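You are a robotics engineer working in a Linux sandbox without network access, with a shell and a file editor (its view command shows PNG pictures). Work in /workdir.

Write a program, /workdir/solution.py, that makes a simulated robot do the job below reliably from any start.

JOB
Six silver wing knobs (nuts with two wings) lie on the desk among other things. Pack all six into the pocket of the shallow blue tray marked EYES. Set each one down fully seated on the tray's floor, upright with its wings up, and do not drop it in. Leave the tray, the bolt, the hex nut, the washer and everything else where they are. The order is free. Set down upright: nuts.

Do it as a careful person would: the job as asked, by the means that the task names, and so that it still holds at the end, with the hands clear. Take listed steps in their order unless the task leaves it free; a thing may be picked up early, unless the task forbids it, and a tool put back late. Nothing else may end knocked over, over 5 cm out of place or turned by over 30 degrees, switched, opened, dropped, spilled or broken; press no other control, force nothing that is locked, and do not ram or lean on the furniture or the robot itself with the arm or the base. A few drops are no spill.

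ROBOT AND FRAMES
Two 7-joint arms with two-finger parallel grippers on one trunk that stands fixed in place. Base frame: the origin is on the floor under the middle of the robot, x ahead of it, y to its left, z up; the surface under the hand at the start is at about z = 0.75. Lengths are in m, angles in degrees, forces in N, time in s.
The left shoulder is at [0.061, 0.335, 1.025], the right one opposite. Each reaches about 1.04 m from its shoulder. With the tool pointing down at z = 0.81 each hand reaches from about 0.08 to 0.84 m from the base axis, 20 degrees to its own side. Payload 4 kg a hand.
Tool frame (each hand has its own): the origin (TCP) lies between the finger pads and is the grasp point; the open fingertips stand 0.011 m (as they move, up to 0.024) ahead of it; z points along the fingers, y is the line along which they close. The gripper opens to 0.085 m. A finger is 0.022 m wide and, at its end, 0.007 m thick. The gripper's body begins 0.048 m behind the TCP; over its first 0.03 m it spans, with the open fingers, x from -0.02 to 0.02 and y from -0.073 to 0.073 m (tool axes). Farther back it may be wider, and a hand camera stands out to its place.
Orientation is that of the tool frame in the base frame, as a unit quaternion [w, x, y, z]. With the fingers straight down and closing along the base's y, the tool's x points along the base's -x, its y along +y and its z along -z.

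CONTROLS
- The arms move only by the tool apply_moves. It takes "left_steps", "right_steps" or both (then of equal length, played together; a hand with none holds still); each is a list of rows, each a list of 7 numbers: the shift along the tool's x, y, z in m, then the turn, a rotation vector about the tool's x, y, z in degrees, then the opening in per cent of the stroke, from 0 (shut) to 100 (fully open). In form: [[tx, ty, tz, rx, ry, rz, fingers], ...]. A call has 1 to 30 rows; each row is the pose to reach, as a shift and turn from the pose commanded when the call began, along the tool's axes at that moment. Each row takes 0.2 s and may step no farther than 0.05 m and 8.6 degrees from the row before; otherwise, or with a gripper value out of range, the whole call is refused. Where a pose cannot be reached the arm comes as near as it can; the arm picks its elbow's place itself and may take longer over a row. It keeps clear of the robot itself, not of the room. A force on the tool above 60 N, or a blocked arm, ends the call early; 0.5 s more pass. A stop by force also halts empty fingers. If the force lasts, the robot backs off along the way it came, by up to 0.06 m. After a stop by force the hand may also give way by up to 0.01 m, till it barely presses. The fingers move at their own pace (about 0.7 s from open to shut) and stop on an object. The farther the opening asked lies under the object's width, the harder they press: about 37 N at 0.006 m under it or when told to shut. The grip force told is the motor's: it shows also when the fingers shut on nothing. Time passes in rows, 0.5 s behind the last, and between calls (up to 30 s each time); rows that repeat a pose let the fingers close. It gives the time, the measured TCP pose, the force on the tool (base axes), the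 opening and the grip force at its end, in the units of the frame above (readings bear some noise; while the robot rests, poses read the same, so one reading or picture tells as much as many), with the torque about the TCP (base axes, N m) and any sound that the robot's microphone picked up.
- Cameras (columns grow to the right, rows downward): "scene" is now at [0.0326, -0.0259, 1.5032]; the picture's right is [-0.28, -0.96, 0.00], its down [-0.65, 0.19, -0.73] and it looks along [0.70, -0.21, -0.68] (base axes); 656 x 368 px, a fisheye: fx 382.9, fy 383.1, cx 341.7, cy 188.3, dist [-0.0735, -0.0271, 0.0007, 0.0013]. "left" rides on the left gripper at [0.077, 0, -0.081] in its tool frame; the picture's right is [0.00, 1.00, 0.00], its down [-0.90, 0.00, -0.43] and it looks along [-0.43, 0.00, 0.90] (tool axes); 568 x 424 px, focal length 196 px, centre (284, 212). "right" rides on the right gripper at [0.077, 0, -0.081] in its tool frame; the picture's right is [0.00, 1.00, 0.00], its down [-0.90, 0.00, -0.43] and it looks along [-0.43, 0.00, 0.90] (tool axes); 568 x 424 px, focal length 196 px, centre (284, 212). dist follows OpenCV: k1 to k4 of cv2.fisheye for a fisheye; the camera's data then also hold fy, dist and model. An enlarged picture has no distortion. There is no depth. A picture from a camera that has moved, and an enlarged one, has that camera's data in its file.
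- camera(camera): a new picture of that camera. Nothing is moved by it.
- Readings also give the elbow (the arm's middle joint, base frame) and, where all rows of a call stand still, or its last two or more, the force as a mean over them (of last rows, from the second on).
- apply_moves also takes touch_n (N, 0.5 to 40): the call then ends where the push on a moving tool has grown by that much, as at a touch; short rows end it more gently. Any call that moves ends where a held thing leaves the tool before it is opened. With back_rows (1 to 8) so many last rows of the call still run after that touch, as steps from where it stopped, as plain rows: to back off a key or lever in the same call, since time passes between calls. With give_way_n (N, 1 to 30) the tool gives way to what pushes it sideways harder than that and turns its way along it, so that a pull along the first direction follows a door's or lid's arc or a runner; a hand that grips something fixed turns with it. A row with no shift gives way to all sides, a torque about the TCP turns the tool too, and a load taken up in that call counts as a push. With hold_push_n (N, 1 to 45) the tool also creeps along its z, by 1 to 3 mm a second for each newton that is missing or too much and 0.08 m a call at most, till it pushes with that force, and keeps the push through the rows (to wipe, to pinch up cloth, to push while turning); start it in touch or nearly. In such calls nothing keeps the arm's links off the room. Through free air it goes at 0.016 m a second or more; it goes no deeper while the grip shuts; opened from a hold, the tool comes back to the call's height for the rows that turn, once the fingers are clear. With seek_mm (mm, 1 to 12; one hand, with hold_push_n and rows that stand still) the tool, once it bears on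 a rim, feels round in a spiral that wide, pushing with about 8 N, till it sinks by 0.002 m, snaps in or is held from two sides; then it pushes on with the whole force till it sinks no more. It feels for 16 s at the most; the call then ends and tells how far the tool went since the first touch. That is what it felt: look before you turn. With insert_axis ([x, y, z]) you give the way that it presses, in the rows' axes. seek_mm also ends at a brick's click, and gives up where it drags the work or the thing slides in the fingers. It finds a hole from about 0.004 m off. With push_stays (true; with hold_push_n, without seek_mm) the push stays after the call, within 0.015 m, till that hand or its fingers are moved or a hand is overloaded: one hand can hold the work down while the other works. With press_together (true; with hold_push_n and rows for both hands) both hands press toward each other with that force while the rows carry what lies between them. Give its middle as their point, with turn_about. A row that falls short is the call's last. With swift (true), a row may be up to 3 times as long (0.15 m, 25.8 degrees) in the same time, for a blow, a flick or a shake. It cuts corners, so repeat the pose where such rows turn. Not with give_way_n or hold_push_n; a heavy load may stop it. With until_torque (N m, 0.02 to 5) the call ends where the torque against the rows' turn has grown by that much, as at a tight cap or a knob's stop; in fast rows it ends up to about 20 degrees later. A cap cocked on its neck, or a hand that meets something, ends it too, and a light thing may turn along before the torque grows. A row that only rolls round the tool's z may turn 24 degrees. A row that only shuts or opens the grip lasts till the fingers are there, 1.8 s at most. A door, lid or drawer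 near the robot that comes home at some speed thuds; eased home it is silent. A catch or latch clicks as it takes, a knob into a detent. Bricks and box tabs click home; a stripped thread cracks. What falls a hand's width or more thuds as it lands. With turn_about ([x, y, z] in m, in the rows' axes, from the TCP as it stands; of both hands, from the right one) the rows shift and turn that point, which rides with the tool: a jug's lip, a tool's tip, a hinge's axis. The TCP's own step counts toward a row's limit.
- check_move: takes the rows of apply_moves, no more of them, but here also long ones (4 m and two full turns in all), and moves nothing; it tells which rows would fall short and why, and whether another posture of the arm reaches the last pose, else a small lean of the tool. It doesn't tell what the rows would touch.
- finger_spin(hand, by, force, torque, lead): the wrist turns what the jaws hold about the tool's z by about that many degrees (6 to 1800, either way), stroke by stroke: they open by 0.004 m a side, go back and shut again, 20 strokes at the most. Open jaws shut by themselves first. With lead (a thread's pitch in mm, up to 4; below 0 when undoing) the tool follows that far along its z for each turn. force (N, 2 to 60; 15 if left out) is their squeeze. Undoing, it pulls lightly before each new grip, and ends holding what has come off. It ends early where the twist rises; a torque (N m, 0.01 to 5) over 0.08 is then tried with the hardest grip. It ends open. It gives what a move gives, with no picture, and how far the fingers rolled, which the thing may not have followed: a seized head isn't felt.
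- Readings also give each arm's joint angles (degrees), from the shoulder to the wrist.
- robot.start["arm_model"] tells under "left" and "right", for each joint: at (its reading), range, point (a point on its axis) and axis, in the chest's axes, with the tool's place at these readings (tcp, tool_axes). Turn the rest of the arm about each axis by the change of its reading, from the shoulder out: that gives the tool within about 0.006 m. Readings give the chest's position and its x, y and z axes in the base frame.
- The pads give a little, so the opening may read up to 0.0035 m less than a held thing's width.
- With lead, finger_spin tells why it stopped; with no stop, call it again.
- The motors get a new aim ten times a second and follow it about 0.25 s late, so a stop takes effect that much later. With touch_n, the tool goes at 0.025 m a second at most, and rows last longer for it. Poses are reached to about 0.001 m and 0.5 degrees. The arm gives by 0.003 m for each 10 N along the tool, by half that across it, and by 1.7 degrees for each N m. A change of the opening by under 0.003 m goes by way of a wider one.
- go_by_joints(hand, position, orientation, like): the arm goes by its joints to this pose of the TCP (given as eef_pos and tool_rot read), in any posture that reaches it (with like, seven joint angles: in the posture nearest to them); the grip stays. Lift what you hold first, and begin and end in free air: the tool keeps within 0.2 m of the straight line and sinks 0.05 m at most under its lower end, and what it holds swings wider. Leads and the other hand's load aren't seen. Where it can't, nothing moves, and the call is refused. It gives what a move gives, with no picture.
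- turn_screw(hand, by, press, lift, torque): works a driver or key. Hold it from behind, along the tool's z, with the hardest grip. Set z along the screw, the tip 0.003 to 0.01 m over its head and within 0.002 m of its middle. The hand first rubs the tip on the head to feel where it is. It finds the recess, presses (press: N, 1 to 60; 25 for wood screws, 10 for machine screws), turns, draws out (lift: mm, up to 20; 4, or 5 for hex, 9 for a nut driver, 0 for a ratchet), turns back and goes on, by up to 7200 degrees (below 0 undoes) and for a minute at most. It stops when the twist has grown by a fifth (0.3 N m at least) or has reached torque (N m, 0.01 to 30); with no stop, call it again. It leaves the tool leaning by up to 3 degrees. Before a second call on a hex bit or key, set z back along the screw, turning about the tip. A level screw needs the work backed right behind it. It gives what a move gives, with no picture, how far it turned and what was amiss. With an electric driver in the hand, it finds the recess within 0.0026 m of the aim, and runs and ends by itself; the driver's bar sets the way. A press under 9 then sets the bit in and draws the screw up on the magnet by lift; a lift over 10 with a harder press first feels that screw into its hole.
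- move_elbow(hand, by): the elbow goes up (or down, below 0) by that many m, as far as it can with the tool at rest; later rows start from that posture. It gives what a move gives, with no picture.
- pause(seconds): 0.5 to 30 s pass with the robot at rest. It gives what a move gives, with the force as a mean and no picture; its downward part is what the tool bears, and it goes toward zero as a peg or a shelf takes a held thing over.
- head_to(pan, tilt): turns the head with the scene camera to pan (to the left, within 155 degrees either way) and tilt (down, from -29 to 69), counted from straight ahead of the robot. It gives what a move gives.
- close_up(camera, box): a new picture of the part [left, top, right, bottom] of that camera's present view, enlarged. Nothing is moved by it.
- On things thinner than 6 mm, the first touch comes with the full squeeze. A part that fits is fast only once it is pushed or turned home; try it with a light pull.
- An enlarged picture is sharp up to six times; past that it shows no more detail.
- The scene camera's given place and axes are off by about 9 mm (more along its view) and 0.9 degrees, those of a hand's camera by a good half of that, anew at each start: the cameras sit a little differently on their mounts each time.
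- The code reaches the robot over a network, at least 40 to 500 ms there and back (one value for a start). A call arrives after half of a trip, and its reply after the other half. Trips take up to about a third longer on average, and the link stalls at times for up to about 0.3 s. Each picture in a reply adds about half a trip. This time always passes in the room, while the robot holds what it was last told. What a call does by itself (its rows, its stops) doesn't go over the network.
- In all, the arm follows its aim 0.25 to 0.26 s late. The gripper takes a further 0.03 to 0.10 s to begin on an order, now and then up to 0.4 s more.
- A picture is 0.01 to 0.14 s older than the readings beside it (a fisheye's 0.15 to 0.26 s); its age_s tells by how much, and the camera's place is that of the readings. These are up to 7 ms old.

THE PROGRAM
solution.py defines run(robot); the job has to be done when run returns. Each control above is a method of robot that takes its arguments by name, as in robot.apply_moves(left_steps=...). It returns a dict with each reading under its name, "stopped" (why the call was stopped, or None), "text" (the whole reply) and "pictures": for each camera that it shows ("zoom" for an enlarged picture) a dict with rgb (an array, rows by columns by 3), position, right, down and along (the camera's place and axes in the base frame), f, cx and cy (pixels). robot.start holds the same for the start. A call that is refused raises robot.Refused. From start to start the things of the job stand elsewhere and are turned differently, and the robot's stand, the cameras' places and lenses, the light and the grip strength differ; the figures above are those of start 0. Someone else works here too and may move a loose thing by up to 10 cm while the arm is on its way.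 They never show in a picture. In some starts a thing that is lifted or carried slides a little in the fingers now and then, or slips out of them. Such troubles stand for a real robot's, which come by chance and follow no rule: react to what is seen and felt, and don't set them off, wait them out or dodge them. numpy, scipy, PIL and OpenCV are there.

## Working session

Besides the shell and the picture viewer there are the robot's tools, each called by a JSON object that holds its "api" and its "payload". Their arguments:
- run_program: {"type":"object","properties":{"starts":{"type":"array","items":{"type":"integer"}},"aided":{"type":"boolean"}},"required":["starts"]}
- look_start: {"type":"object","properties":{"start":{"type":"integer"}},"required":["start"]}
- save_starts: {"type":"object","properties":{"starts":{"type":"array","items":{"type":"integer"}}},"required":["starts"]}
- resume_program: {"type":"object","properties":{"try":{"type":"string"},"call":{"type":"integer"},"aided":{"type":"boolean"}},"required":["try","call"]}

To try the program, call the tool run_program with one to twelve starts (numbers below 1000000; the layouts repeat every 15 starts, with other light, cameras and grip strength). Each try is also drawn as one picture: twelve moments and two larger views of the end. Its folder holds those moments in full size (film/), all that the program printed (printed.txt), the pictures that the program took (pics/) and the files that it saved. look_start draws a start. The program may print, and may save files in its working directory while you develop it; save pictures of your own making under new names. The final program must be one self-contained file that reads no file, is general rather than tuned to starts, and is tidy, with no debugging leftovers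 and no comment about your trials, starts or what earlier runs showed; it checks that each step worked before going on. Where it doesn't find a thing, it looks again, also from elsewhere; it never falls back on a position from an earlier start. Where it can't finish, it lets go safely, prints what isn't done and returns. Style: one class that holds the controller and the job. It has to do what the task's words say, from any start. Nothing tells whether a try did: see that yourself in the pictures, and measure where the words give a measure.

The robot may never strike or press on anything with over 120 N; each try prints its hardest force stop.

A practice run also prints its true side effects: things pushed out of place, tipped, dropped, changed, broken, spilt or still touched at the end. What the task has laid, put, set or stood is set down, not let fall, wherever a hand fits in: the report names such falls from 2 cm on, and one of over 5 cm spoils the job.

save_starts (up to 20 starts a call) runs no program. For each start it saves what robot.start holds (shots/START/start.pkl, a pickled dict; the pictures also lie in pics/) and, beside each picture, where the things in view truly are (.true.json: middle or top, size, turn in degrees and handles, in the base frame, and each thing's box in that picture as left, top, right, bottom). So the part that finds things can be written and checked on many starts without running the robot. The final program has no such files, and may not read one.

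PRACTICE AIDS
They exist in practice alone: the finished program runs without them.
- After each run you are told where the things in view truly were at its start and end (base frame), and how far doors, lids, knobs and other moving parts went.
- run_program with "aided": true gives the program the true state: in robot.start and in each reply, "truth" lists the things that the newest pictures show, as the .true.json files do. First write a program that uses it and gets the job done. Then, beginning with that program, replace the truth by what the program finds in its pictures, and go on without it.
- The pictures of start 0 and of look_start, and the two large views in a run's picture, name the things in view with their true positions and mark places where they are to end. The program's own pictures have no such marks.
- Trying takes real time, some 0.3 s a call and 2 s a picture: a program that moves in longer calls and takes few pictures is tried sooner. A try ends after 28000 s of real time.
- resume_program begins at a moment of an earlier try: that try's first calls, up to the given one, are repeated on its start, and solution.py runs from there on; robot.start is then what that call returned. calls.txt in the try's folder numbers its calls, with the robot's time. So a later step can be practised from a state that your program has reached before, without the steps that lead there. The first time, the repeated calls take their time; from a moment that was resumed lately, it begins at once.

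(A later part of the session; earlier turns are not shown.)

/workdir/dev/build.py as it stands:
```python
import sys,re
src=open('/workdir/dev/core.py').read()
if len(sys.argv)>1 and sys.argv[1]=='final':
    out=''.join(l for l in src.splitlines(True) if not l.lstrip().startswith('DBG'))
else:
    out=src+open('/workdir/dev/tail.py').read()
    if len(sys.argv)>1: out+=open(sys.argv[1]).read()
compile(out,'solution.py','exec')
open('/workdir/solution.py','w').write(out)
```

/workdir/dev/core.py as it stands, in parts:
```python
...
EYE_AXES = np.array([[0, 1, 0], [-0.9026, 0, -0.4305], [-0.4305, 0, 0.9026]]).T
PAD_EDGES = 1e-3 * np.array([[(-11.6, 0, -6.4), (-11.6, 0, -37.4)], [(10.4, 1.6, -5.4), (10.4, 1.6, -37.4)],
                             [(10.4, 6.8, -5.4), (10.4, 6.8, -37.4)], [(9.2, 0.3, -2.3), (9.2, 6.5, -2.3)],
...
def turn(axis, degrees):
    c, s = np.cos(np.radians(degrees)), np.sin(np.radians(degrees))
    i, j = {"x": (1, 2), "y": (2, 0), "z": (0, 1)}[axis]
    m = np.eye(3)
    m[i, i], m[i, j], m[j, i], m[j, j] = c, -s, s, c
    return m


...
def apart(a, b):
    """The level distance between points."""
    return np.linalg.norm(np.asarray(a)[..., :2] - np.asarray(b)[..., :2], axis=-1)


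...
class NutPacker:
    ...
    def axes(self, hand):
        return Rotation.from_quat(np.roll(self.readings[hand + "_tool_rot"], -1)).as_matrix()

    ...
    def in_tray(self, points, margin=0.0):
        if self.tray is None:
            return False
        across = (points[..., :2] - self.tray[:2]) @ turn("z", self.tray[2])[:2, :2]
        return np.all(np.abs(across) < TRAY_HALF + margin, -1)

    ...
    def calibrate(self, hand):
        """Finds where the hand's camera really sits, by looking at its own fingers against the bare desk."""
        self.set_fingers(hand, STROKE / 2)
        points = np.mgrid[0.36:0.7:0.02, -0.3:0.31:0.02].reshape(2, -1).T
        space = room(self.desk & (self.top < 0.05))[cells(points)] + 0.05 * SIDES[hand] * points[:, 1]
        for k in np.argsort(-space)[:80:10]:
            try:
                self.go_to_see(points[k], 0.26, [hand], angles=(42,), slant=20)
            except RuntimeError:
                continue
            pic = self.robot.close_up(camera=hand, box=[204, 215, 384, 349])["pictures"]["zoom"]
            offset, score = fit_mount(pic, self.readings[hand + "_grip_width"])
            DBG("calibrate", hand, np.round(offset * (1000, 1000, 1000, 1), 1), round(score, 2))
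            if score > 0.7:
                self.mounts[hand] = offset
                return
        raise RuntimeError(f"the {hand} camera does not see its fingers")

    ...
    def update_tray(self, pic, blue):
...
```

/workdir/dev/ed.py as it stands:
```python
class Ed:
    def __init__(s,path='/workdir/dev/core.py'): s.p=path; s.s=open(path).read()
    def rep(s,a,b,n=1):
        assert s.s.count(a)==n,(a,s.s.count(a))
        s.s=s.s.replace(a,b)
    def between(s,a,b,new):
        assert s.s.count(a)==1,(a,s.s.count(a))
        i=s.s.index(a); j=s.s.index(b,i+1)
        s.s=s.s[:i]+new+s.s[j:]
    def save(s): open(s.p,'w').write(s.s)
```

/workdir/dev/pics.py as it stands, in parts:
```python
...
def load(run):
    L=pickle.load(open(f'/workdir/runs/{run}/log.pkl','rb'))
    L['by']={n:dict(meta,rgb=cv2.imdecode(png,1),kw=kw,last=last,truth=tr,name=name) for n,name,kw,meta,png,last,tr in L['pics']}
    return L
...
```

```bash
cd /workdir/dev; cat > e23.py <<'E'
from ed import Ed
e=Ed()
e.rep('''            centre += axes[0, 2] * (nut["centre"][2] - nut["floor"] - 0.001 * upright - (centre - low_corner) @ axes[0, 2])
''','''            height = nut["centre"][2] - nut["floor"] - 0.001 * upright
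            centre += axes[0, 2] * (height - (centre - low_corner) @ axes[0, 2])
''')
e.rep('''            at_ends = [c - 0.0015 + 0.3 * np.maximum(apart(poses, end) - 0.03, 0) for c, end in zip(ends, (start, goal))]
            lack = np.maximum(np.minimum(np.minimum(*at_ends), 0.007) - clearance, 0) * 1000 + beyond
''','''            needed = [c - 0.0015 + 0.3 * np.maximum(apart(poses, end) - 0.03, 0) for c, end in zip(ends, (start, goal))]
            lack = np.maximum(np.minimum(np.minimum(*needed), 0.007) - clearance, 0) * 1000 + beyond
''')
e.rep('''            if score < self.tray_score and apart(tray, self.tray) < 0.007 and abs(np.sin(np.radians(tray[2] - self.tray[2]))) < 0.08:
                return
            tray[2] = self.tray[2] + (tray[2] - self.tray[2] + 90) % 180 - 90
            for nut in self.nuts:
                if self.in_tray(nut["centre"]):
                    spin = turn("z", tray[2] - self.tray[2])[:2, :2]
                    nut["centre"][:2] = tray[:2] + spin @ (nut["centre"][:2] - self.tray[:2])
                    nut["yaw"] += tray[2] - self.tray[2]
''','''            turned = (tray[2] - self.tray[2] + 90) % 180 - 90
            if score < self.tray_score and apart(tray, self.tray) < 0.007 and abs(turned) < 4.5:
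                return
            tray[2] = self.tray[2] + turned
            for nut in self.nuts:
                if self.in_tray(nut["centre"]):
                    nut["centre"][:2] = tray[:2] + turn("z", turned)[:2, :2] @ (nut["centre"][:2] - self.tray[:2])
                    nut["yaw"] += turned
''')
e.rep('''    def update_tray(self, pic, blue):
''','''    def update_tray(self, pic, blue):
        """Takes the tray's place from a picture if that shows it better or elsewhere; nuts in it go along."""
''')
e.save()
E
python e23.py; awk 'length>120 && !/^ *DBG/{print FILENAME": "FNR": "length}' core.py; python - <<'E'
import ast,re
src=''.join(l for l in open('/workdir/dev/core.py') if not l.lstrip().startswith('DBG'))
t=ast.parse(src)
defs=set()
for n in ast.walk(t):
    if isinstance(n,ast.FunctionDef): defs.add(n.name)
    if isinstance(n,ast.Name) and isinstance(n.ctx,ast.Store): defs.add(n.id)
    if isinstance(n,ast.arg): defs.add(n.arg)
print([d for d in sorted(defs) if len(re.findall(r'\b'+d+r'\b',src))<2])
for f in ast.walk(t):
    if isinstance(f,ast.FunctionDef):
        st={n.id for n in ast.walk(f) if isinstance(n,ast.Name) and isinstance(n.ctx,ast.Store)}|{a.arg for a in f.args.args}
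        ld={n.id for n in ast.walk(f) if isinstance(n,ast.Name) and isinstance(n.ctx,ast.Load)}
        if st-ld-{'_','self'}: print(f.name,st-ld)
E
python build.py
```

```text
['__init__']
```

{"api": "resume_program", "payload": {"try": "010_start46", "call": 147, "aided": true}}

```text
start 46: the program ran to its end; ended at 280 s after 4 calls; force stops 0; side effects: none; picture: runs/013_start46/film.png
truly, at the start (base frame, m): wing nut middle [0.37, 0.141, 0.76], turned 119.0 degrees; eye tray middle [0.559, -0.104, 0.766], turned 136.0 degrees; wing nut middle [0.6, 0.119, 0.76], turned 9.0 degrees; wing nut middle [0.408, 0.037, 0.76], turned 12.0 degrees; wing nut middle [0.481, -0.341, 0.76], turned -4.0 degrees; wing nut middle [0.379, -0.076, 0.76], turned -59.0 degrees; wing nut middle [0.403, -0.342, 0.76], turned -108.0 degrees; vision computer power button middle [0.513, -0.498, 0.977], slid to -0.0 (shut 0.0, open 0.002); bolt middle [0.48, 0.05, 0.759], turned -90.0 degrees; brass screw eye middle [0.7, 0.16, 0.804], turned -90.0 degrees; brass screw eye middle [0.7, 0.1, 0.804], turned -90.0 degrees; brass screw eye middle [0.7, 0.04, 0.804], turned -90.0 degrees; test block middle [0.7, 0.1, 0.772], turned -90.0 degrees; washer middle [0.51, -0.31, 0.751], turned -90.0 degrees; vision computer middle [0.702, -0.46, 0.934], turned -90.0 degrees; pen pot middle [0.65, -0.3, 0.799], turned -90.0 degrees
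truly, at the end (base frame, m): wing nut middle [0.37, 0.141, 0.76], turned 119.0 degrees; eye tray middle [0.559, -0.104, 0.766], turned 136.0 degrees; wing nut middle [0.632, 0.179, 0.76], turned -9.0 degrees; wing nut middle [0.6, -0.115, 0.764], turned 46.0 degrees; wing nut middle [0.543, -0.12, 0.764], turned -134.0 degrees; vision computer power button middle [0.513, -0.498, 0.977], slid to -0.0 (shut 0.0, open 0.002); capture button middle [0.325, 0.58, 0.784], slid to -0.0 (shut 0.0, open 0.002); washer middle [0.51, -0.31, 0.751], turned -90.0 degrees; vision computer middle [0.702, -0.46, 0.934], turned -90.0 degrees; pen pot middle [0.65, -0.3, 0.799], turned -90.0 degrees; peg stand middle [0.544, 0.846, 0.792], turned -76.0 degrees
truly, parts that move: vision computer power button slides from 0 (shut) to 2 (open) mm: -0 at the start, -0 to -0 on the way, -0 at the end; capture button slides from 0 (shut) to 2 (open) mm: -0 at the start, -0 to -0 on the way, -0 at the end
Traceback (most recent call last):
  File "solution.py", line 1143, in run
    job.run()
    ~~~~~~~^^
  File "solution.py", line 1087, in run
    self.look_with_head()
    ~~~~~~~~~~~~~~~~~~~^^
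  File "solution.py", line 806, in look_with_head
    rows, columns = self.robot.start["pictures"]["scene"]["rgb"].shape[:2]
                    ~~~~~~~~~~~~~~~~~~~~~~~~~~~~^^^^^^^^^
KeyError: 'scene'
```

```bash
cd /workdir/dev; cat > e24.py <<'E'
from ed import Ed
e=Ed()
e.rep('''        rows, columns = self.robot.start["pictures"]["scene"]["rgb"].shape[:2]
        pic = self.robot.close_up(camera="scene", box=[columns // 7, 0, 6 * columns // 7, rows])["pictures"]["zoom"]
''','''        pic = self.robot.close_up(camera="scene", box=DESK_BOX)["pictures"]["zoom"]
''')
e.rep('box=[204, 215, 384, 349]','box=FINGER_BOX')
e.rep('''PAD_EDGES = 1e-3''','''DESK_BOX, FINGER_BOX = [93, 0, 562, 368], [204, 215, 384, 349]  # parts of the head's and a hand's picture
PAD_EDGES = 1e-3''')
e.save()
E
python e24.py; python build.py; python - <<'E'
import pickle
print({pickle.load(open(f'/workdir/shots/{k}/start.pkl','rb'))['pictures'][c]['rgb'].shape for k in range(20) for c in ('scene','left','right')})
E
```

```text
{(368, 656, 3), (424, 568, 3)}
```

{"api": "resume_program", "payload": {"try": "010_start46", "call": 147, "aided": true}}

```text
start 46: the program ran to its end; ended at 602 s after 184 calls; force stops 0; side effects: none; picture: runs/014_start46/film.png
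truly, at the start (base frame, m): wing nut middle [0.37, 0.141, 0.76], turned 119.0 degrees; eye tray middle [0.559, -0.104, 0.766], turned 136.0 degrees; wing nut middle [0.6, 0.119, 0.76], turned 9.0 degrees; wing nut middle [0.408, 0.037, 0.76], turned 12.0 degrees; wing nut middle [0.481, -0.341, 0.76], turned -4.0 degrees; wing nut middle [0.379, -0.076, 0.76], turned -59.0 degrees; wing nut middle [0.403, -0.342, 0.76], turned -108.0 degrees; vision computer power button middle [0.513, -0.498, 0.977], slid to -0.0 (shut 0.0, open 0.002); bolt middle [0.48, 0.05, 0.759], turned -90.0 degrees; brass screw eye middle [0.7, 0.16, 0.804], turned -90.0 degrees; brass screw eye middle [0.7, 0.1, 0.804], turned -90.0 degrees; brass screw eye middle [0.7, 0.04, 0.804], turned -90.0 degrees; test block middle [0.7, 0.1, 0.772], turned -90.0 degrees; washer middle [0.51, -0.31, 0.751], turned -90.0 degrees; vision computer middle [0.702, -0.46, 0.934], turned -90.0 degrees; pen pot middle [0.65, -0.3, 0.799], turned -90.0 degrees
truly, at the end (base frame, m): wing nut middle [0.57, -0.145, 0.764], turned 46.0 degrees; eye tray middle [0.559, -0.104, 0.766], turned 136.0 degrees; wing nut middle [0.548, -0.063, 0.764], turned 46.0 degrees; wing nut middle [0.603, -0.114, 0.764], turned 46.0 degrees; wing nut middle [0.515, -0.097, 0.764], turned -134.0 degrees; wing nut middle [0.544, -0.119, 0.764], turned -134.0 degrees; wing nut middle [0.576, -0.088, 0.764], turned -134.0 degrees; vision computer power button middle [0.513, -0.498, 0.977], slid to -0.0 (shut 0.0, open 0.002); capture button middle [0.325, 0.58, 0.784], slid to -0.0 (shut 0.0, open 0.002); washer middle [0.51, -0.31, 0.751], turned -90.0 degrees; vision computer middle [0.702, -0.46, 0.934], turned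 -90.0 degrees; pen pot middle [0.65, -0.3, 0.799], turned -90.0 degrees; peg stand middle [0.544, 0.846, 0.792], turned -76.0 degrees
truly, parts that move: vision computer power button slides from 0 (shut) to 2 (open) mm: -0 at the start, -0 to -0 on the way, -0 at the end; capture button slides from 0 (shut) to 2 (open) mm: -0 at the start, -0 to -0 on the way, -0 at the end
All six wing nuts stand upright in the tray.
```

```bash
cd /workdir/dev; python build.py final; cp ../solution.py final_v1.py; grep -c DBG ../solution.py; wc -l ../solution.py
```

```text
0
1091 ../solution.py
```

{"api": "run_program", "payload": {"starts": [100,101,102,103,104,105,106,107,108,109,110,111]}}

```text
start 100: the program ran to its end; ended at 410 s after 204 calls; force stops 0; side effects: none; picture: runs/015_start100/film.png
truly, at the start (base frame, m): wing nut middle [0.81, 0.161, 0.76], turned 149.0 degrees; eye tray middle [0.777, 0.012, 0.766], turned 115.0 degrees; wing nut middle [0.626, 0.19, 0.76], turned -31.0 degrees; wing nut middle [0.679, 0.232, 0.76], turned 113.0 degrees; wing nut middle [0.651, -0.04, 0.76], turned 72.0 degrees; wing nut middle [0.642, -0.111, 0.76], turned 108.0 degrees; wing nut middle [0.681, -0.307, 0.76], turned 12.0 degrees; washer middle [0.71, -0.21, 0.751], turned -90.0 degrees; nut middle [0.64, 0.025, 0.754], turned -90.0 degrees; bolt middle [0.68, 0.15, 0.759], turned -90.0 degrees; pen pot middle [0.85, -0.2, 0.799], turned -90.0 degrees; eraser middle [0.88, -0.07, 0.756], turned -90.0 degrees; vision computer middle [0.902, -0.36, 0.934], turned -90.0 degrees
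truly, at the end (base frame, m): wing nut middle [0.781, 0.054, 0.764], turned -169.0 degrees; eye tray middle [0.777, 0.012, 0.766], turned 115.0 degrees; wing nut middle [0.813, -0.012, 0.764], turned -155.0 degrees; wing nut middle [0.771, -0.033, 0.764], turned -154.0 degrees; wing nut middle [0.741, 0.036, 0.764], turned 24.0 degrees; wing nut middle [0.757, 0.001, 0.764], turned 26.0 degrees; wing nut middle [0.799, 0.021, 0.764], turned 7.0 degrees
truly, parts that move: capture button slides from 0 (shut) to 2 (open) mm: -0 at the start, -0 to -0 on the way, -0 at the end; vision computer power button slides from 0 (shut) to 2 (open) mm: -0 at the start, -0 to -0 on the way, -0 at the end
All six wing nuts stand upright in the tray.

start 101: the program ran to its end; ended at 555 s after 273 calls; force stops 0; side effects: none; picture: runs/015_start101/film.png
truly, at the start (base frame, m): wing nut middle [0.442, 0.038, 0.76], turned 4.0 degrees; eye tray middle [0.596, -0.114, 0.766], turned 165.0 degrees; wing nut middle [0.602, 0.164, 0.76], turned -47.0 degrees; wing nut middle [0.653, 0.012, 0.76], turned 61.0 degrees; wing nut middle [0.435, -0.086, 0.76], turned 109.0 degrees; wing nut middle [0.508, -0.405, 0.76], turned 83.0 degrees; wing nut middle [0.595, -0.274, 0.76], turned 55.0 degrees; vision computer power button middle [0.563, -0.498, 0.977], slid to -0.0 (shut 0.0, open 0.002); washer middle [0.56, -0.31, 0.751], turned -90.0 degrees; pen pot middle [0.7, -0.3, 0.799], turned -90.0 degrees; vision computer middle [0.752, -0.46, 0.934], turned -90.0 degrees; bolt middle [0.53, 0.05, 0.759], turned -90.0 degrees; nut middle [0.49, -0.075, 0.754], turned -90.0 degrees; eraser middle [0.73, -0.17, 0.756], turned -90.0 degrees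; brass screw eye middle [0.75, 0.04, 0.804], turned -90.0 degrees; brass screw eye middle [0.75, 0.1, 0.804], turned -90.0 degrees
truly, at the end (base frame, m): wing nut middle [0.637, -0.1, 0.764], turned 75.0 degrees; eye tray middle [0.596, -0.114, 0.766], turned 165.0 degrees; wing nut middle [0.564, -0.084, 0.764], turned -105.0 degrees; wing nut middle [0.556, -0.123, 0.764], turned -106.0 degrees; wing nut middle [0.602, -0.094, 0.764], turned 74.0 degrees; wing nut middle [0.626, -0.146, 0.764], turned 75.0 degrees; wing nut middle [0.59, -0.137, 0.764], turned 74.0 degrees; capture button middle [0.375, 0.58, 0.784], slid to -0.0 (shut 0.0, open 0.002); washer middle [0.56, -0.31, 0.751], turned -90.0 degrees; vision computer middle [0.752, -0.46, 0.934], turned -90.0 degrees; pen pot middle [0.7, -0.3, 0.799], turned -90.0 degrees
truly, parts that move: vision computer power button slides from 0 (shut) to 2 (open) mm: -0 at the start, -0 to -0 on the way, -0 at the end; capture button slides from 0 (shut) to 2 (open) mm: -0 at the start, -0 to -0 on the way, -0 at the end
Looking again, as a nut is no longer where it was seen
Looking again, as a nut is no longer where it was seen
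Looking again, as the fingers did not close on the nut as they should
Looking again, as a nut is no longer where it was seen
Looking again, as a nut is no longer where it was seen
Looking again, as a nut is no longer where it was seen
All six wing nuts stand upright in the tray.

start 102: the program ran to its end; ended at 389 s after 211 calls; force stops 0; side effects: none; picture: runs/015_start102/film.png
truly, at the start (base frame, m): wing nut middle [0.51, 0.278, 0.76], turned 54.0 degrees; eye tray middle [0.691, 0.084, 0.766], turned 100.0 degrees; wing nut middle [0.71, 0.243, 0.76], turned 3.0 degrees; wing nut middle [0.472, 0.104, 0.76], turned 123.0 degrees; wing nut middle [0.521, -0.217, 0.76], turned -48.0 degrees; wing nut middle [0.511, -0.027, 0.76], turned 147.0 degrees; wing nut middle [0.562, -0.326, 0.76], turned 140.0 degrees; vision computer power button middle [0.613, -0.398, 0.977], slid to -0.0 (shut 0.0, open 0.002); bolt middle [0.58, 0.15, 0.759], turned -90.0 degrees; washer middle [0.61, -0.21, 0.751], turned -90.0 degrees; nut middle [0.54, 0.025, 0.754], turned -90.0 degrees; vision computer middle [0.802, -0.36, 0.934], turned -90.0 degrees; pen pot middle [0.75, -0.2, 0.799], turned -90.0 degrees; brass screw eye middle [0.8, 0.26, 0.804], turned -90.0 degrees; brass screw eye middle [0.8, 0.2, 0.804], turned -90.0 degrees; brass screw eye middle [0.8, 0.14, 0.804], turned -90.0 degrees
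truly, at the end (base frame, m): wing nut middle [0.706, 0.126, 0.764], turned 9.0 degrees; eye tray middle [0.691, 0.084, 0.766], turned 100.0 degrees; wing nut middle [0.712, 0.087, 0.764], turned 10.0 degrees; wing nut middle [0.719, 0.051, 0.764], turned 10.0 degrees; wing nut middle [0.668, 0.08, 0.764], turned 10.0 degrees; wing nut middle [0.676, 0.044, 0.764], turned -171.0 degrees; wing nut middle [0.662, 0.117, 0.764], turned -170.0 degrees; capture button middle [0.425, 0.68, 0.784], slid to -0.0 (shut 0.0, open 0.002); vision computer middle [0.802, -0.36, 0.934], turned -90.0 degrees; bolt middle [0.58, 0.15, 0.759], turned -90.0 degrees
truly, parts that move: vision computer power button slides from 0 (shut) to 2 (open) mm: -0 at the start, -0 to -0 on the way, -0 at the end; capture button slides from 0 (shut) to 2 (open) mm: -0 at the start, -0 to -0 on the way, -0 at the end
All six wing nuts stand upright in the tray.

start 103: the program ran to its end; ended at 340 s after 174 calls; force stops 0; side effects: none; picture: runs/015_start103/film.png
truly, at the start (base frame, m): wing nut middle [0.604, 0.234, 0.76], turned 70.0 degrees; eye tray middle [0.695, 0.015, 0.766], turned 89.0 degrees; wing nut middle [0.522, 0.175, 0.76], turned -117.0 degrees; wing nut middle [0.482, 0.013, 0.76], turned -118.0 degrees; wing nut middle [0.45, -0.256, 0.76], turned -149.0 degrees; wing nut middle [0.55, -0.341, 0.76], turned 103.0 degrees; wing nut middle [0.583, -0.098, 0.76], turned -103.0 degrees; vision computer power button middle [0.613, -0.398, 0.977], slid to -0.0 (shut 0.0, open 0.002); washer middle [0.61, -0.21, 0.751], turned -90.0 degrees; vision computer middle [0.802, -0.36, 0.934], turned -90.0 degrees; pen pot middle [0.75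, -0.2, 0.799], turned -90.0 degrees; nut middle [0.54, 0.025, 0.754], turned -90.0 degrees; bolt middle [0.58, 0.15, 0.759], turned -90.0 degrees; eraser middle [0.78, -0.07, 0.756], turned -90.0 degrees; brass screw eye middle [0.8, 0.14, 0.804], turned -90.0 degrees; brass screw eye middle [0.8, 0.2, 0.804], turned -90.0 degrees
truly, at the end (base frame, m): wing nut middle [0.671, 0.015, 0.764], turned -1.0 degrees; eye tray middle [0.695, 0.015, 0.766], turned 89.0 degrees; wing nut middle [0.718, 0.051, 0.764], turned 178.0 degrees; wing nut middle [0.715, -0.023, 0.764], turned 178.0 degrees; wing nut middle [0.673, -0.022, 0.764], turned 179.0 degrees; wing nut middle [0.718, 0.013, 0.764], turned 165.0 degrees; wing nut middle [0.671, 0.052, 0.764], turned -1.0 degrees; capture button middle [0.425, 0.68, 0.784], slid to -0.0 (shut 0.0, open 0.002); washer middle [0.61, -0.21, 0.751], turned -90.0 degrees; vision computer middle [0.802, -0.36, 0.934], turned -90.0 degrees; bolt middle [0.58, 0.15, 0.759], turned -90.0 degrees
truly, parts that move: vision computer power button slides from 0 (shut) to 2 (open) mm: -0 at the start, -0 to -0 on the way, -0 at the end; capture button slides from 0 (shut) to 2 (open) mm: -0 at the start, -0 to -0 on the way, -0 at the end
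All six wing nuts stand upright in the tray.

start 104: the program ran to its end; ended at 338 s after 177 calls; force stops 0; side effects: none; picture: runs/015_start104/film.png
truly, at the start (base frame, m): wing nut middle [0.597, -0.12, 0.76], turned -113.0 degrees; eye tray middle [0.69, -0.089, 0.766], turned -101.0 degrees; wing nut middle [0.699, 0.077, 0.76], turned -5.0 degrees; wing nut middle [0.498, -0.036, 0.76], turned 132.0 degrees; wing nut middle [0.45, -0.352, 0.76], turned 133.0 degrees; wing nut middle [0.536, -0.161, 0.76], turned 142.0 degrees; wing nut middle [0.487, -0.218, 0.76], turned -145.0 degrees; washer middle [0.61, -0.31, 0.751], turned -90.0 degrees; bolt middle [0.58, 0.05, 0.759], turned -90.0 degrees; vision computer middle [0.802, -0.46, 0.934], turned -90.0 degrees; nut middle [0.54, -0.075, 0.754], turned -90.0 degrees; pen pot middle [0.75, -0.3, 0.799], turned -90.0 degrees; brass screw eye middle [0.8, 0.04, 0.804], turned -90.0 degrees; brass screw eye middle [0.8, 0.1, 0.804], turned -90.0 degrees; brass screw eye middle [0.8, 0.16, 0.804], turned -90.0 degrees; eraser middle [0.78, -0.17, 0.756], turned -90.0 degrees
truly, at the end (base frame, m): wing nut middle [0.676, -0.05, 0.764], turned 169.0 degrees; eye tray middle [0.69, -0.089, 0.766], turned -101.0 degrees; wing nut middle [0.717, -0.057, 0.764], turned -11.0 degrees; wing nut middle [0.712, -0.094, 0.764], turned 169.0 degrees; wing nut middle [0.667, -0.085, 0.764], turned 168.0 degrees; wing nut middle [0.661, -0.12, 0.764], turned 169.0 degrees; wing nut middle [0.705, -0.131, 0.764], turned 170.0 degrees; capture button middle [0.425, 0.58, 0.784], slid to -0.0 (shut 0.0, open 0.002); washer middle [0.61, -0.31, 0.751], turned -90.0 degrees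; vision computer middle [0.802, -0.46, 0.934], turned -90.0 degrees
truly, parts that move: capture button slides from 0 (shut) to 2 (open) mm: -0 at the start, -0 to -0 on the way, -0 at the end; vision computer power button slides from 0 (shut) to 2 (open) mm: -0 at the start, -0 to -0 on the way, -0 at the end
All six wing nuts stand upright in the tray.

start 105: the program ran to its end; ended at 369 s after 196 calls; force stops 0; side effects: none; picture: runs/015_start105/film.png
truly, at the start (base frame, m): wing nut middle [0.624, 0.194, 0.76], turned 164.0 degrees; eye tray middle [0.619, -0.095, 0.766], turned -69.0 degrees; wing nut middle [0.663, 0.066, 0.76], turned 86.0 degrees; wing nut middle [0.405, -0.022, 0.76], turned -80.0 degrees; wing nut middle [0.511, -0.149, 0.76], turned -78.0 degrees; wing nut middle [0.45, -0.289, 0.76], turned 108.0 degrees; wing nut middle [0.42, -0.342, 0.76], turned 64.0 degrees; bolt middle [0.53, 0.1, 0.759], turned -90.0 degrees; nut middle [0.49, -0.025, 0.754], turned -90.0 degrees; washer middle [0.56, -0.26, 0.751], turned -90.0 degrees; vision computer middle [0.752, -0.41, 0.934], turned -90.0 degrees; brass screw eye middle [0.75, 0.09, 0.804], turned -90.0 degrees; brass screw eye middle [0.75, 0.15, 0.804], turned -90.0 degrees; brass screw eye middle [0.75, 0.21, 0.804], turned -90.0 degrees; pen pot middle [0.7, -0.25, 0.799], turned -90.0 degrees; test block middle [0.75, 0.15, 0.772], turned -90.0 degrees
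truly, at the end (base frame, m): wing nut middle [0.654, -0.122, 0.764], turned -152.0 degrees; eye tray middle [0.619, -0.095, 0.766], turned -69.0 degrees; wing nut middle [0.613, -0.139, 0.764], turned 21.0 degrees; wing nut middle [0.585, -0.069, 0.764], turned -159.0 degrees; wing nut middle [0.627, -0.053, 0.764], turned -159.0 degrees; wing nut middle [0.597, -0.104, 0.764], turned -159.0 degrees; wing nut middle [0.643, -0.087, 0.764], turned 21.0 degrees; capture button middle [0.375, 0.63, 0.784], slid to -0.0 (shut 0.0, open 0.002); washer middle [0.56, -0.26, 0.751], turned -90.0 degrees; vision computer middle [0.752, -0.41, 0.934], turned -90.0 degrees; pen pot middle [0.7, -0.25, 0.799], turned -90.0 degrees
truly, parts that move: vision computer power button slides from 0 (shut) to 2 (open) mm: -0 at the start, -0 to -0 on the way, -0 at the end; capture button slides from 0 (shut) to 2 (open) mm: -0 at the start, -0 to -0 on the way, -0 at the end
Looking again, as a nut is no longer where it was seen
All six wing nuts stand upright in the tray.

start 106: the program ran to its end; ended at 379 s after 191 calls; force stops 0; side effects: none; picture: runs/015_start106/film.png
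truly, at the start (base frame, m): wing nut middle [0.37, 0.141, 0.76], turned 119.0 degrees; eye tray middle [0.559, -0.104, 0.766], turned 136.0 degrees; wing nut middle [0.6, 0.119, 0.76], turned 9.0 degrees; wing nut middle [0.408, 0.037, 0.76], turned 12.0 degrees; wing nut middle [0.481, -0.341, 0.76], turned -4.0 degrees; wing nut middle [0.379, -0.076, 0.76], turned -59.0 degrees; wing nut middle [0.403, -0.342, 0.76], turned -108.0 degrees; vision computer power button middle [0.513, -0.498, 0.977], slid to -0.0 (shut 0.0, open 0.002); bolt middle [0.48, 0.05, 0.759], turned -90.0 degrees; washer middle [0.51, -0.31, 0.751], turned -90.0 degrees; nut middle [0.44, -0.075, 0.754], turned -90.0 degrees; vision computer middle [0.702, -0.46, 0.934], turned -90.0 degrees; brass screw eye middle [0.7, 0.1, 0.804], turned -90.0 degrees; brass screw eye middle [0.7, 0.04, 0.804], turned -90.0 degrees; pen pot middle [0.65, -0.3, 0.799], turned -90.0 degrees; brass screw eye middle [0.7, 0.16, 0.804], turned -90.0 degrees
truly, at the end (base frame, m): wing nut middle [0.603, -0.114, 0.764], turned 45.0 degrees; eye tray middle [0.559, -0.104, 0.766], turned 136.0 degrees; wing nut middle [0.571, -0.145, 0.764], turned -135.0 degrees; wing nut middle [0.517, -0.093, 0.764], turned 45.0 degrees; wing nut middle [0.545, -0.122, 0.764], turned -134.0 degrees; wing nut middle [0.548, -0.063, 0.764], turned -135.0 degrees; wing nut middle [0.574, -0.09, 0.764], turned -134.0 degrees; vision computer power button middle [0.513, -0.498, 0.977], slid to -0.0 (shut 0.0, open 0.002); capture button middle [0.325, 0.58, 0.784], slid to -0.0 (shut 0.0, open 0.002); washer middle [0.51, -0.31, 0.751], turned -90.0 degrees; vision computer middle [0.702, -0.46, 0.934], turned -90.0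 degrees; pen pot middle [0.65, -0.3, 0.799], turned -90.0 degrees; peg stand middle [0.544, 0.846, 0.792], turned -76.0 degrees
truly, parts that move: vision computer power button slides from 0 (shut) to 2 (open) mm: -0 at the start, -0 to -0 on the way, -0 at the end; capture button slides from 0 (shut) to 2 (open) mm: -0 at the start, -0 to -0 on the way, -0 at the end
All six wing nuts stand upright in the tray.

start 107: the program ran to its end; ended at 365 s after 189 calls; force stops 0; side effects: none; picture: runs/015_start107/film.png
truly, at the start (base frame, m): wing nut middle [0.646, 0.203, 0.76], turned 125.0 degrees; eye tray middle [0.667, -0.051, 0.766], turned -26.0 degrees; wing nut middle [0.534, 0.063, 0.76], turned 117.0 degrees; wing nut middle [0.562, -0.191, 0.76], turned 29.0 degrees; wing nut middle [0.457, 0.141, 0.76], turned -77.0 degrees; wing nut middle [0.462, -0.1, 0.76], turned 84.0 degrees; wing nut middle [0.493, -0.383, 0.76], turned -13.0 degrees; bolt middle [0.58, 0.1, 0.759], turned -90.0 degrees; nut middle [0.54, -0.025, 0.754], turned -90.0 degrees; washer middle [0.61, -0.26, 0.751], turned -90.0 degrees; brass screw eye middle [0.8, 0.15, 0.804], turned -90.0 degrees; brass screw eye middle [0.8, 0.09, 0.804], turned -90.0 degrees; brass screw eye middle [0.8, 0.21, 0.804], turned -90.0 degrees; test block middle [0.8, 0.15, 0.772], turned -90.0 degrees; vision computer middle [0.802, -0.41, 0.934], turned -90.0 degrees; pen pot middle [0.75, -0.25, 0.799], turned -90.0 degrees
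truly, at the end (base frame, m): wing nut middle [0.69, -0.087, 0.764], turned 64.0 degrees; eye tray middle [0.667, -0.051, 0.766], turned -26.0 degrees; wing nut middle [0.711, -0.047, 0.764], turned 64.0 degrees; wing nut middle [0.645, -0.015, 0.764], turned 63.0 degrees; wing nut middle [0.678, -0.031, 0.764], turned -129.0 degrees; wing nut middle [0.625, -0.055, 0.764], turned 64.0 degrees; wing nut middle [0.66, -0.069, 0.764], turned 64.0 degrees; capture button middle [0.425, 0.63, 0.784], slid to -0.0 (shut 0.0, open 0.002); vision computer middle [0.802, -0.41, 0.934], turned -90.0 degrees
truly, parts that move: capture button slides from 0 (shut) to 2 (open) mm: -0 at the start, -0 to -0 on the way, -0 at the end; vision computer power button slides from 0 (shut) to 2 (open) mm: -0 at the start, -0 to -0 on the way, -0 at the end
All six wing nuts stand upright in the tray.

start 108: the program ran to its end; ended at 326 s after 166 calls; force stops 0; side effects: none; picture: runs/015_start108/film.png
truly, at the start (base frame, m): wing nut middle [0.514, 0.166, 0.76], turned 29.0 degrees; eye tray middle [0.584, -0.04, 0.766], turned 99.0 degrees; wing nut middle [0.426, 0.219, 0.76], turned 146.0 degrees; wing nut middle [0.416, 0.018, 0.76], turned -88.0 degrees; wing nut middle [0.385, -0.064, 0.76], turned 125.0 degrees; wing nut middle [0.559, -0.199, 0.76], turned 7.0 degrees; wing nut middle [0.406, -0.303, 0.76], turned 100.0 degrees; washer middle [0.51, -0.26, 0.751], turned -90.0 degrees; bolt middle [0.48, 0.1, 0.759], turned -90.0 degrees; pen pot middle [0.65, -0.25, 0.799], turned -90.0 degrees; brass screw eye middle [0.7, 0.21, 0.804], turned -90.0 degrees; brass screw eye middle [0.7, 0.15, 0.804], turned -90.0 degrees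; brass screw eye middle [0.7, 0.09, 0.804], turned -90.0 degrees; vision computer middle [0.702, -0.41, 0.934], turned -90.0 degrees; test block middle [0.7, 0.15, 0.772], turned -90.0 degrees; nut middle [0.44, -0.025, 0.754], turned -90.0 degrees
truly, at the end (base frame, m): wing nut middle [0.566, -0.08, 0.764], turned 9.0 degrees; eye tray middle [0.584, -0.04, 0.766], turned 99.0 degrees; wing nut middle [0.601, 0.001, 0.764], turned -171.0 degrees; wing nut middle [0.612, -0.071, 0.764], turned -170.0 degrees; wing nut middle [0.561, -0.043, 0.764], turned 9.0 degrees; wing nut middle [0.555, -0.006, 0.764], turned 10.0 degrees; wing nut middle [0.606, -0.035, 0.764], turned -171.0 degrees; capture button middle [0.325, 0.63, 0.784], slid to -0.0 (shut 0.0, open 0.002); vision computer middle [0.702, -0.41, 0.934], turned -90.0 degrees; pen pot middle [0.65, -0.25, 0.799], turned -90.0 degrees
truly, parts that move: capture button slides from 0 (shut) to 2 (open) mm: -0 at the start, -0 to -0 on the way, -0 at the end; vision computer power button slides from 0 (shut) to 2 (open) mm: -0 at the start, -0 to -0 on the way, -0 at the end
All six wing nuts stand upright in the tray.

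start 109: the program ran to its end; ended at 298 s after 164 calls; force stops 0; side effects: none; picture: runs/015_start109/film.png
truly, at the start (base frame, m): wing nut middle [0.466, 0.191, 0.76], turned 86.0 degrees; eye tray middle [0.626, 0.041, 0.766], turned -171.0 degrees; wing nut middle [0.524, 0.231, 0.76], turned -16.0 degrees; wing nut middle [0.437, 0.131, 0.76], turned -154.0 degrees; wing nut middle [0.515, -0.138, 0.76], turned -98.0 degrees; wing nut middle [0.436, -0.234, 0.76], turned -43.0 degrees; wing nut middle [0.461, -0.1, 0.76], turned 59.0 degrees; vision computer power button middle [0.563, -0.398, 0.977], slid to -0.0 (shut 0.0, open 0.002); washer middle [0.56, -0.21, 0.751], turned -90.0 degrees; bolt middle [0.53, 0.15, 0.759], turned -90.0 degrees; pen pot middle [0.7, -0.2, 0.799], turned -90.0 degrees; vision computer middle [0.752, -0.36, 0.934], turned -90.0 degrees; nut middle [0.49, 0.025, 0.754], turned -90.0 degrees; brass screw eye middle [0.75, 0.26, 0.804], turned -90.0 degrees; brass screw eye middle [0.75, 0.2, 0.804], turned -90.0 degrees; eraser middle [0.73, -0.07, 0.756], turned -90.0 degrees
truly, at the end (base frame, m): wing nut middle [0.661, 0.069, 0.764], turned 99.0 degrees; eye tray middle [0.626, 0.041, 0.766], turned -171.0 degrees; wing nut middle [0.593, 0.014, 0.764], turned 88.0 degrees; wing nut middle [0.621, 0.062, 0.764], turned -69.0 degrees; wing nut middle [0.586, 0.059, 0.764], turned -81.0 degrees; wing nut middle [0.626, 0.02, 0.764], turned -82.0 degrees; wing nut middle [0.667, 0.026, 0.764], turned -81.0 degrees; capture button middle [0.375, 0.68, 0.784], slid to -0.0 (shut 0.0, open 0.002); vision computer middle [0.752, -0.36, 0.934], turned -90.0 degrees; bolt middle [0.53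, 0.15, 0.759], turned -90.0 degrees
truly, parts that move: vision computer power button slides from 0 (shut) to 2 (open) mm: -0 at the start, -0 to -0 on the way, -0 at the end; capture button slides from 0 (shut) to 2 (open) mm: -0 at the start, -0 to -0 on the way, -0 at the end
All six wing nuts stand upright in the tray.

start 110: the program ran to its end; ended at 325 s after 172 calls; force stops 0; side effects: none; picture: runs/015_start110/film.png
truly, at the start (base frame, m): wing nut middle [0.591, 0.084, 0.76], turned 5.0 degrees; eye tray middle [0.545, -0.175, 0.766], turned -172.0 degrees; wing nut middle [0.478, 0.021, 0.76], turned -177.0 degrees; wing nut middle [0.414, -0.01, 0.76], turned 62.0 degrees; wing nut middle [0.607, 0.003, 0.76], turned -29.0 degrees; wing nut middle [0.621, -0.339, 0.76], turned -53.0 degrees; wing nut middle [0.51, -0.291, 0.76], turned 21.0 degrees; washer middle [0.56, -0.31, 0.751], turned -90.0 degrees; vision computer middle [0.752, -0.46, 0.934], turned -90.0 degrees; pen pot middle [0.7, -0.3, 0.799], turned -90.0 degrees; bolt middle [0.53, 0.05, 0.759], turned -90.0 degrees; nut middle [0.49, -0.075, 0.754], turned -90.0 degrees; brass screw eye middle [0.75, 0.1, 0.804], turned -90.0 degrees; brass screw eye middle [0.75, 0.16, 0.804], turned -90.0 degrees; brass screw eye middle [0.75, 0.04, 0.804], turned -90.0 degrees; eraser middle [0.73, -0.17, 0.756], turned -90.0 degrees
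truly, at the end (base frame, m): wing nut middle [0.504, -0.156, 0.764], turned 98.0 degrees; eye tray middle [0.545, -0.175, 0.766], turned -172.0 degrees; wing nut middle [0.512, -0.202, 0.764], turned 99.0 degrees; wing nut middle [0.586, -0.192, 0.764], turned 99.0 degrees; wing nut middle [0.58, -0.149, 0.764], turned -81.0 degrees; wing nut middle [0.549, -0.199, 0.764], turned -82.0 degrees; wing nut middle [0.541, -0.153, 0.764], turned 98.0 degrees; capture button middle [0.375, 0.58, 0.784], slid to -0.0 (shut 0.0, open 0.002); washer middle [0.56, -0.31, 0.751], turned -90.0 degrees; vision computer middle [0.752, -0.46, 0.934], turned -90.0 degrees; pen pot middle [0.7, -0.3, 0.799], turned -90.0 degrees
truly, parts that move: capture button slides from 0 (shut) to 2 (open) mm: -0 at the start, -0 to -0 on the way, -0 at the end; vision computer power button slides from 0 (shut) to 2 (open) mm: -0 at the start, -0 to -0 on the way, -0 at the end
All six wing nuts stand upright in the tray.

start 111: the program ran to its end; ended at 335 s after 185 calls; force stops 0; side effects: none; picture: runs/015_start111/film.png
truly, at the start (base frame, m): wing nut middle [0.571, 0.198, 0.76], turned 143.0 degrees; eye tray middle [0.59, -0.08, 0.766], turned -90.0 degrees; wing nut middle [0.438, -0.017, 0.76], turned -117.0 degrees; wing nut middle [0.483, -0.036, 0.76], turned -141.0 degrees; wing nut middle [0.414, -0.074, 0.76], turned 57.0 degrees; wing nut middle [0.547, -0.208, 0.76], turned 81.0 degrees; wing nut middle [0.427, -0.404, 0.76], turned -174.0 degrees; washer middle [0.56, -0.31, 0.751], turned -90.0 degrees; bolt middle [0.53, 0.05, 0.759], turned -90.0 degrees; brass screw eye middle [0.75, 0.16, 0.804], turned -90.0 degrees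; brass screw eye middle [0.75, 0.1, 0.804], turned -90.0 degrees; brass screw eye middle [0.75, 0.04, 0.804], turned -90.0 degrees; pen pot middle [0.7, -0.3, 0.799], turned -90.0 degrees; test block middle [0.75, 0.1, 0.772], turned -90.0 degrees; nut middle [0.49, -0.075, 0.754], turned -90.0 degrees; vision computer middle [0.752, -0.46, 0.934], turned -90.0 degrees
truly, at the end (base frame, m): wing nut middle [0.568, -0.044, 0.764], turned 180.0 degrees; eye tray middle [0.59, -0.08, 0.766], turned -90.0 degrees; wing nut middle [0.612, -0.042, 0.764], turned -180.0 degrees; wing nut middle [0.567, -0.118, 0.764], turned 168.0 degrees; wing nut middle [0.612, -0.118, 0.764], turned 0.0 degrees; wing nut middle [0.57, -0.08, 0.764], turned 1.0 degrees; wing nut middle [0.615, -0.081, 0.764], turned -179.0 degrees; capture button middle [0.375, 0.58, 0.784], slid to -0.0 (shut 0.0, open 0.002); washer middle [0.56, -0.31, 0.751], turned -90.0 degrees; vision computer middle [0.752, -0.46, 0.934], turned -90.0 degrees; pen pot middle [0.7, -0.3, 0.799], turned -90.0 degrees
truly, parts that move: capture button slides from 0 (shut) to 2 (open) mm: -0 at the start, -0 to -0 on the way, -0 at the end; vision computer power button slides from 0 (shut) to 2 (open) mm: -0 at the start, -0 to -0 on the way, -0 at the end
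All six wing nuts stand upright in the tray.
```

```bash
cd /workdir/runs/015_start101; ls; ls pics | wc -l; ls pics | head -8; cut -c1-170 calls.txt | sed -n '1,6p'; cat calls.txt | wc -l
```

```text
calls.txt
film
film.png
pics
printed.txt
solution.py
240
000_left.json
000_left.png
000_right.json
000_right.png
000_scene.json
000_scene.png
010_zoom.json
010_zoom.png
1 3.0 s apply_moves
2 5.9 s apply_moves
3 8.9 s apply_moves
4 25.0 s go_by_joints
5 29.4 s apply_moves
6 30.8 s head_to
273
```

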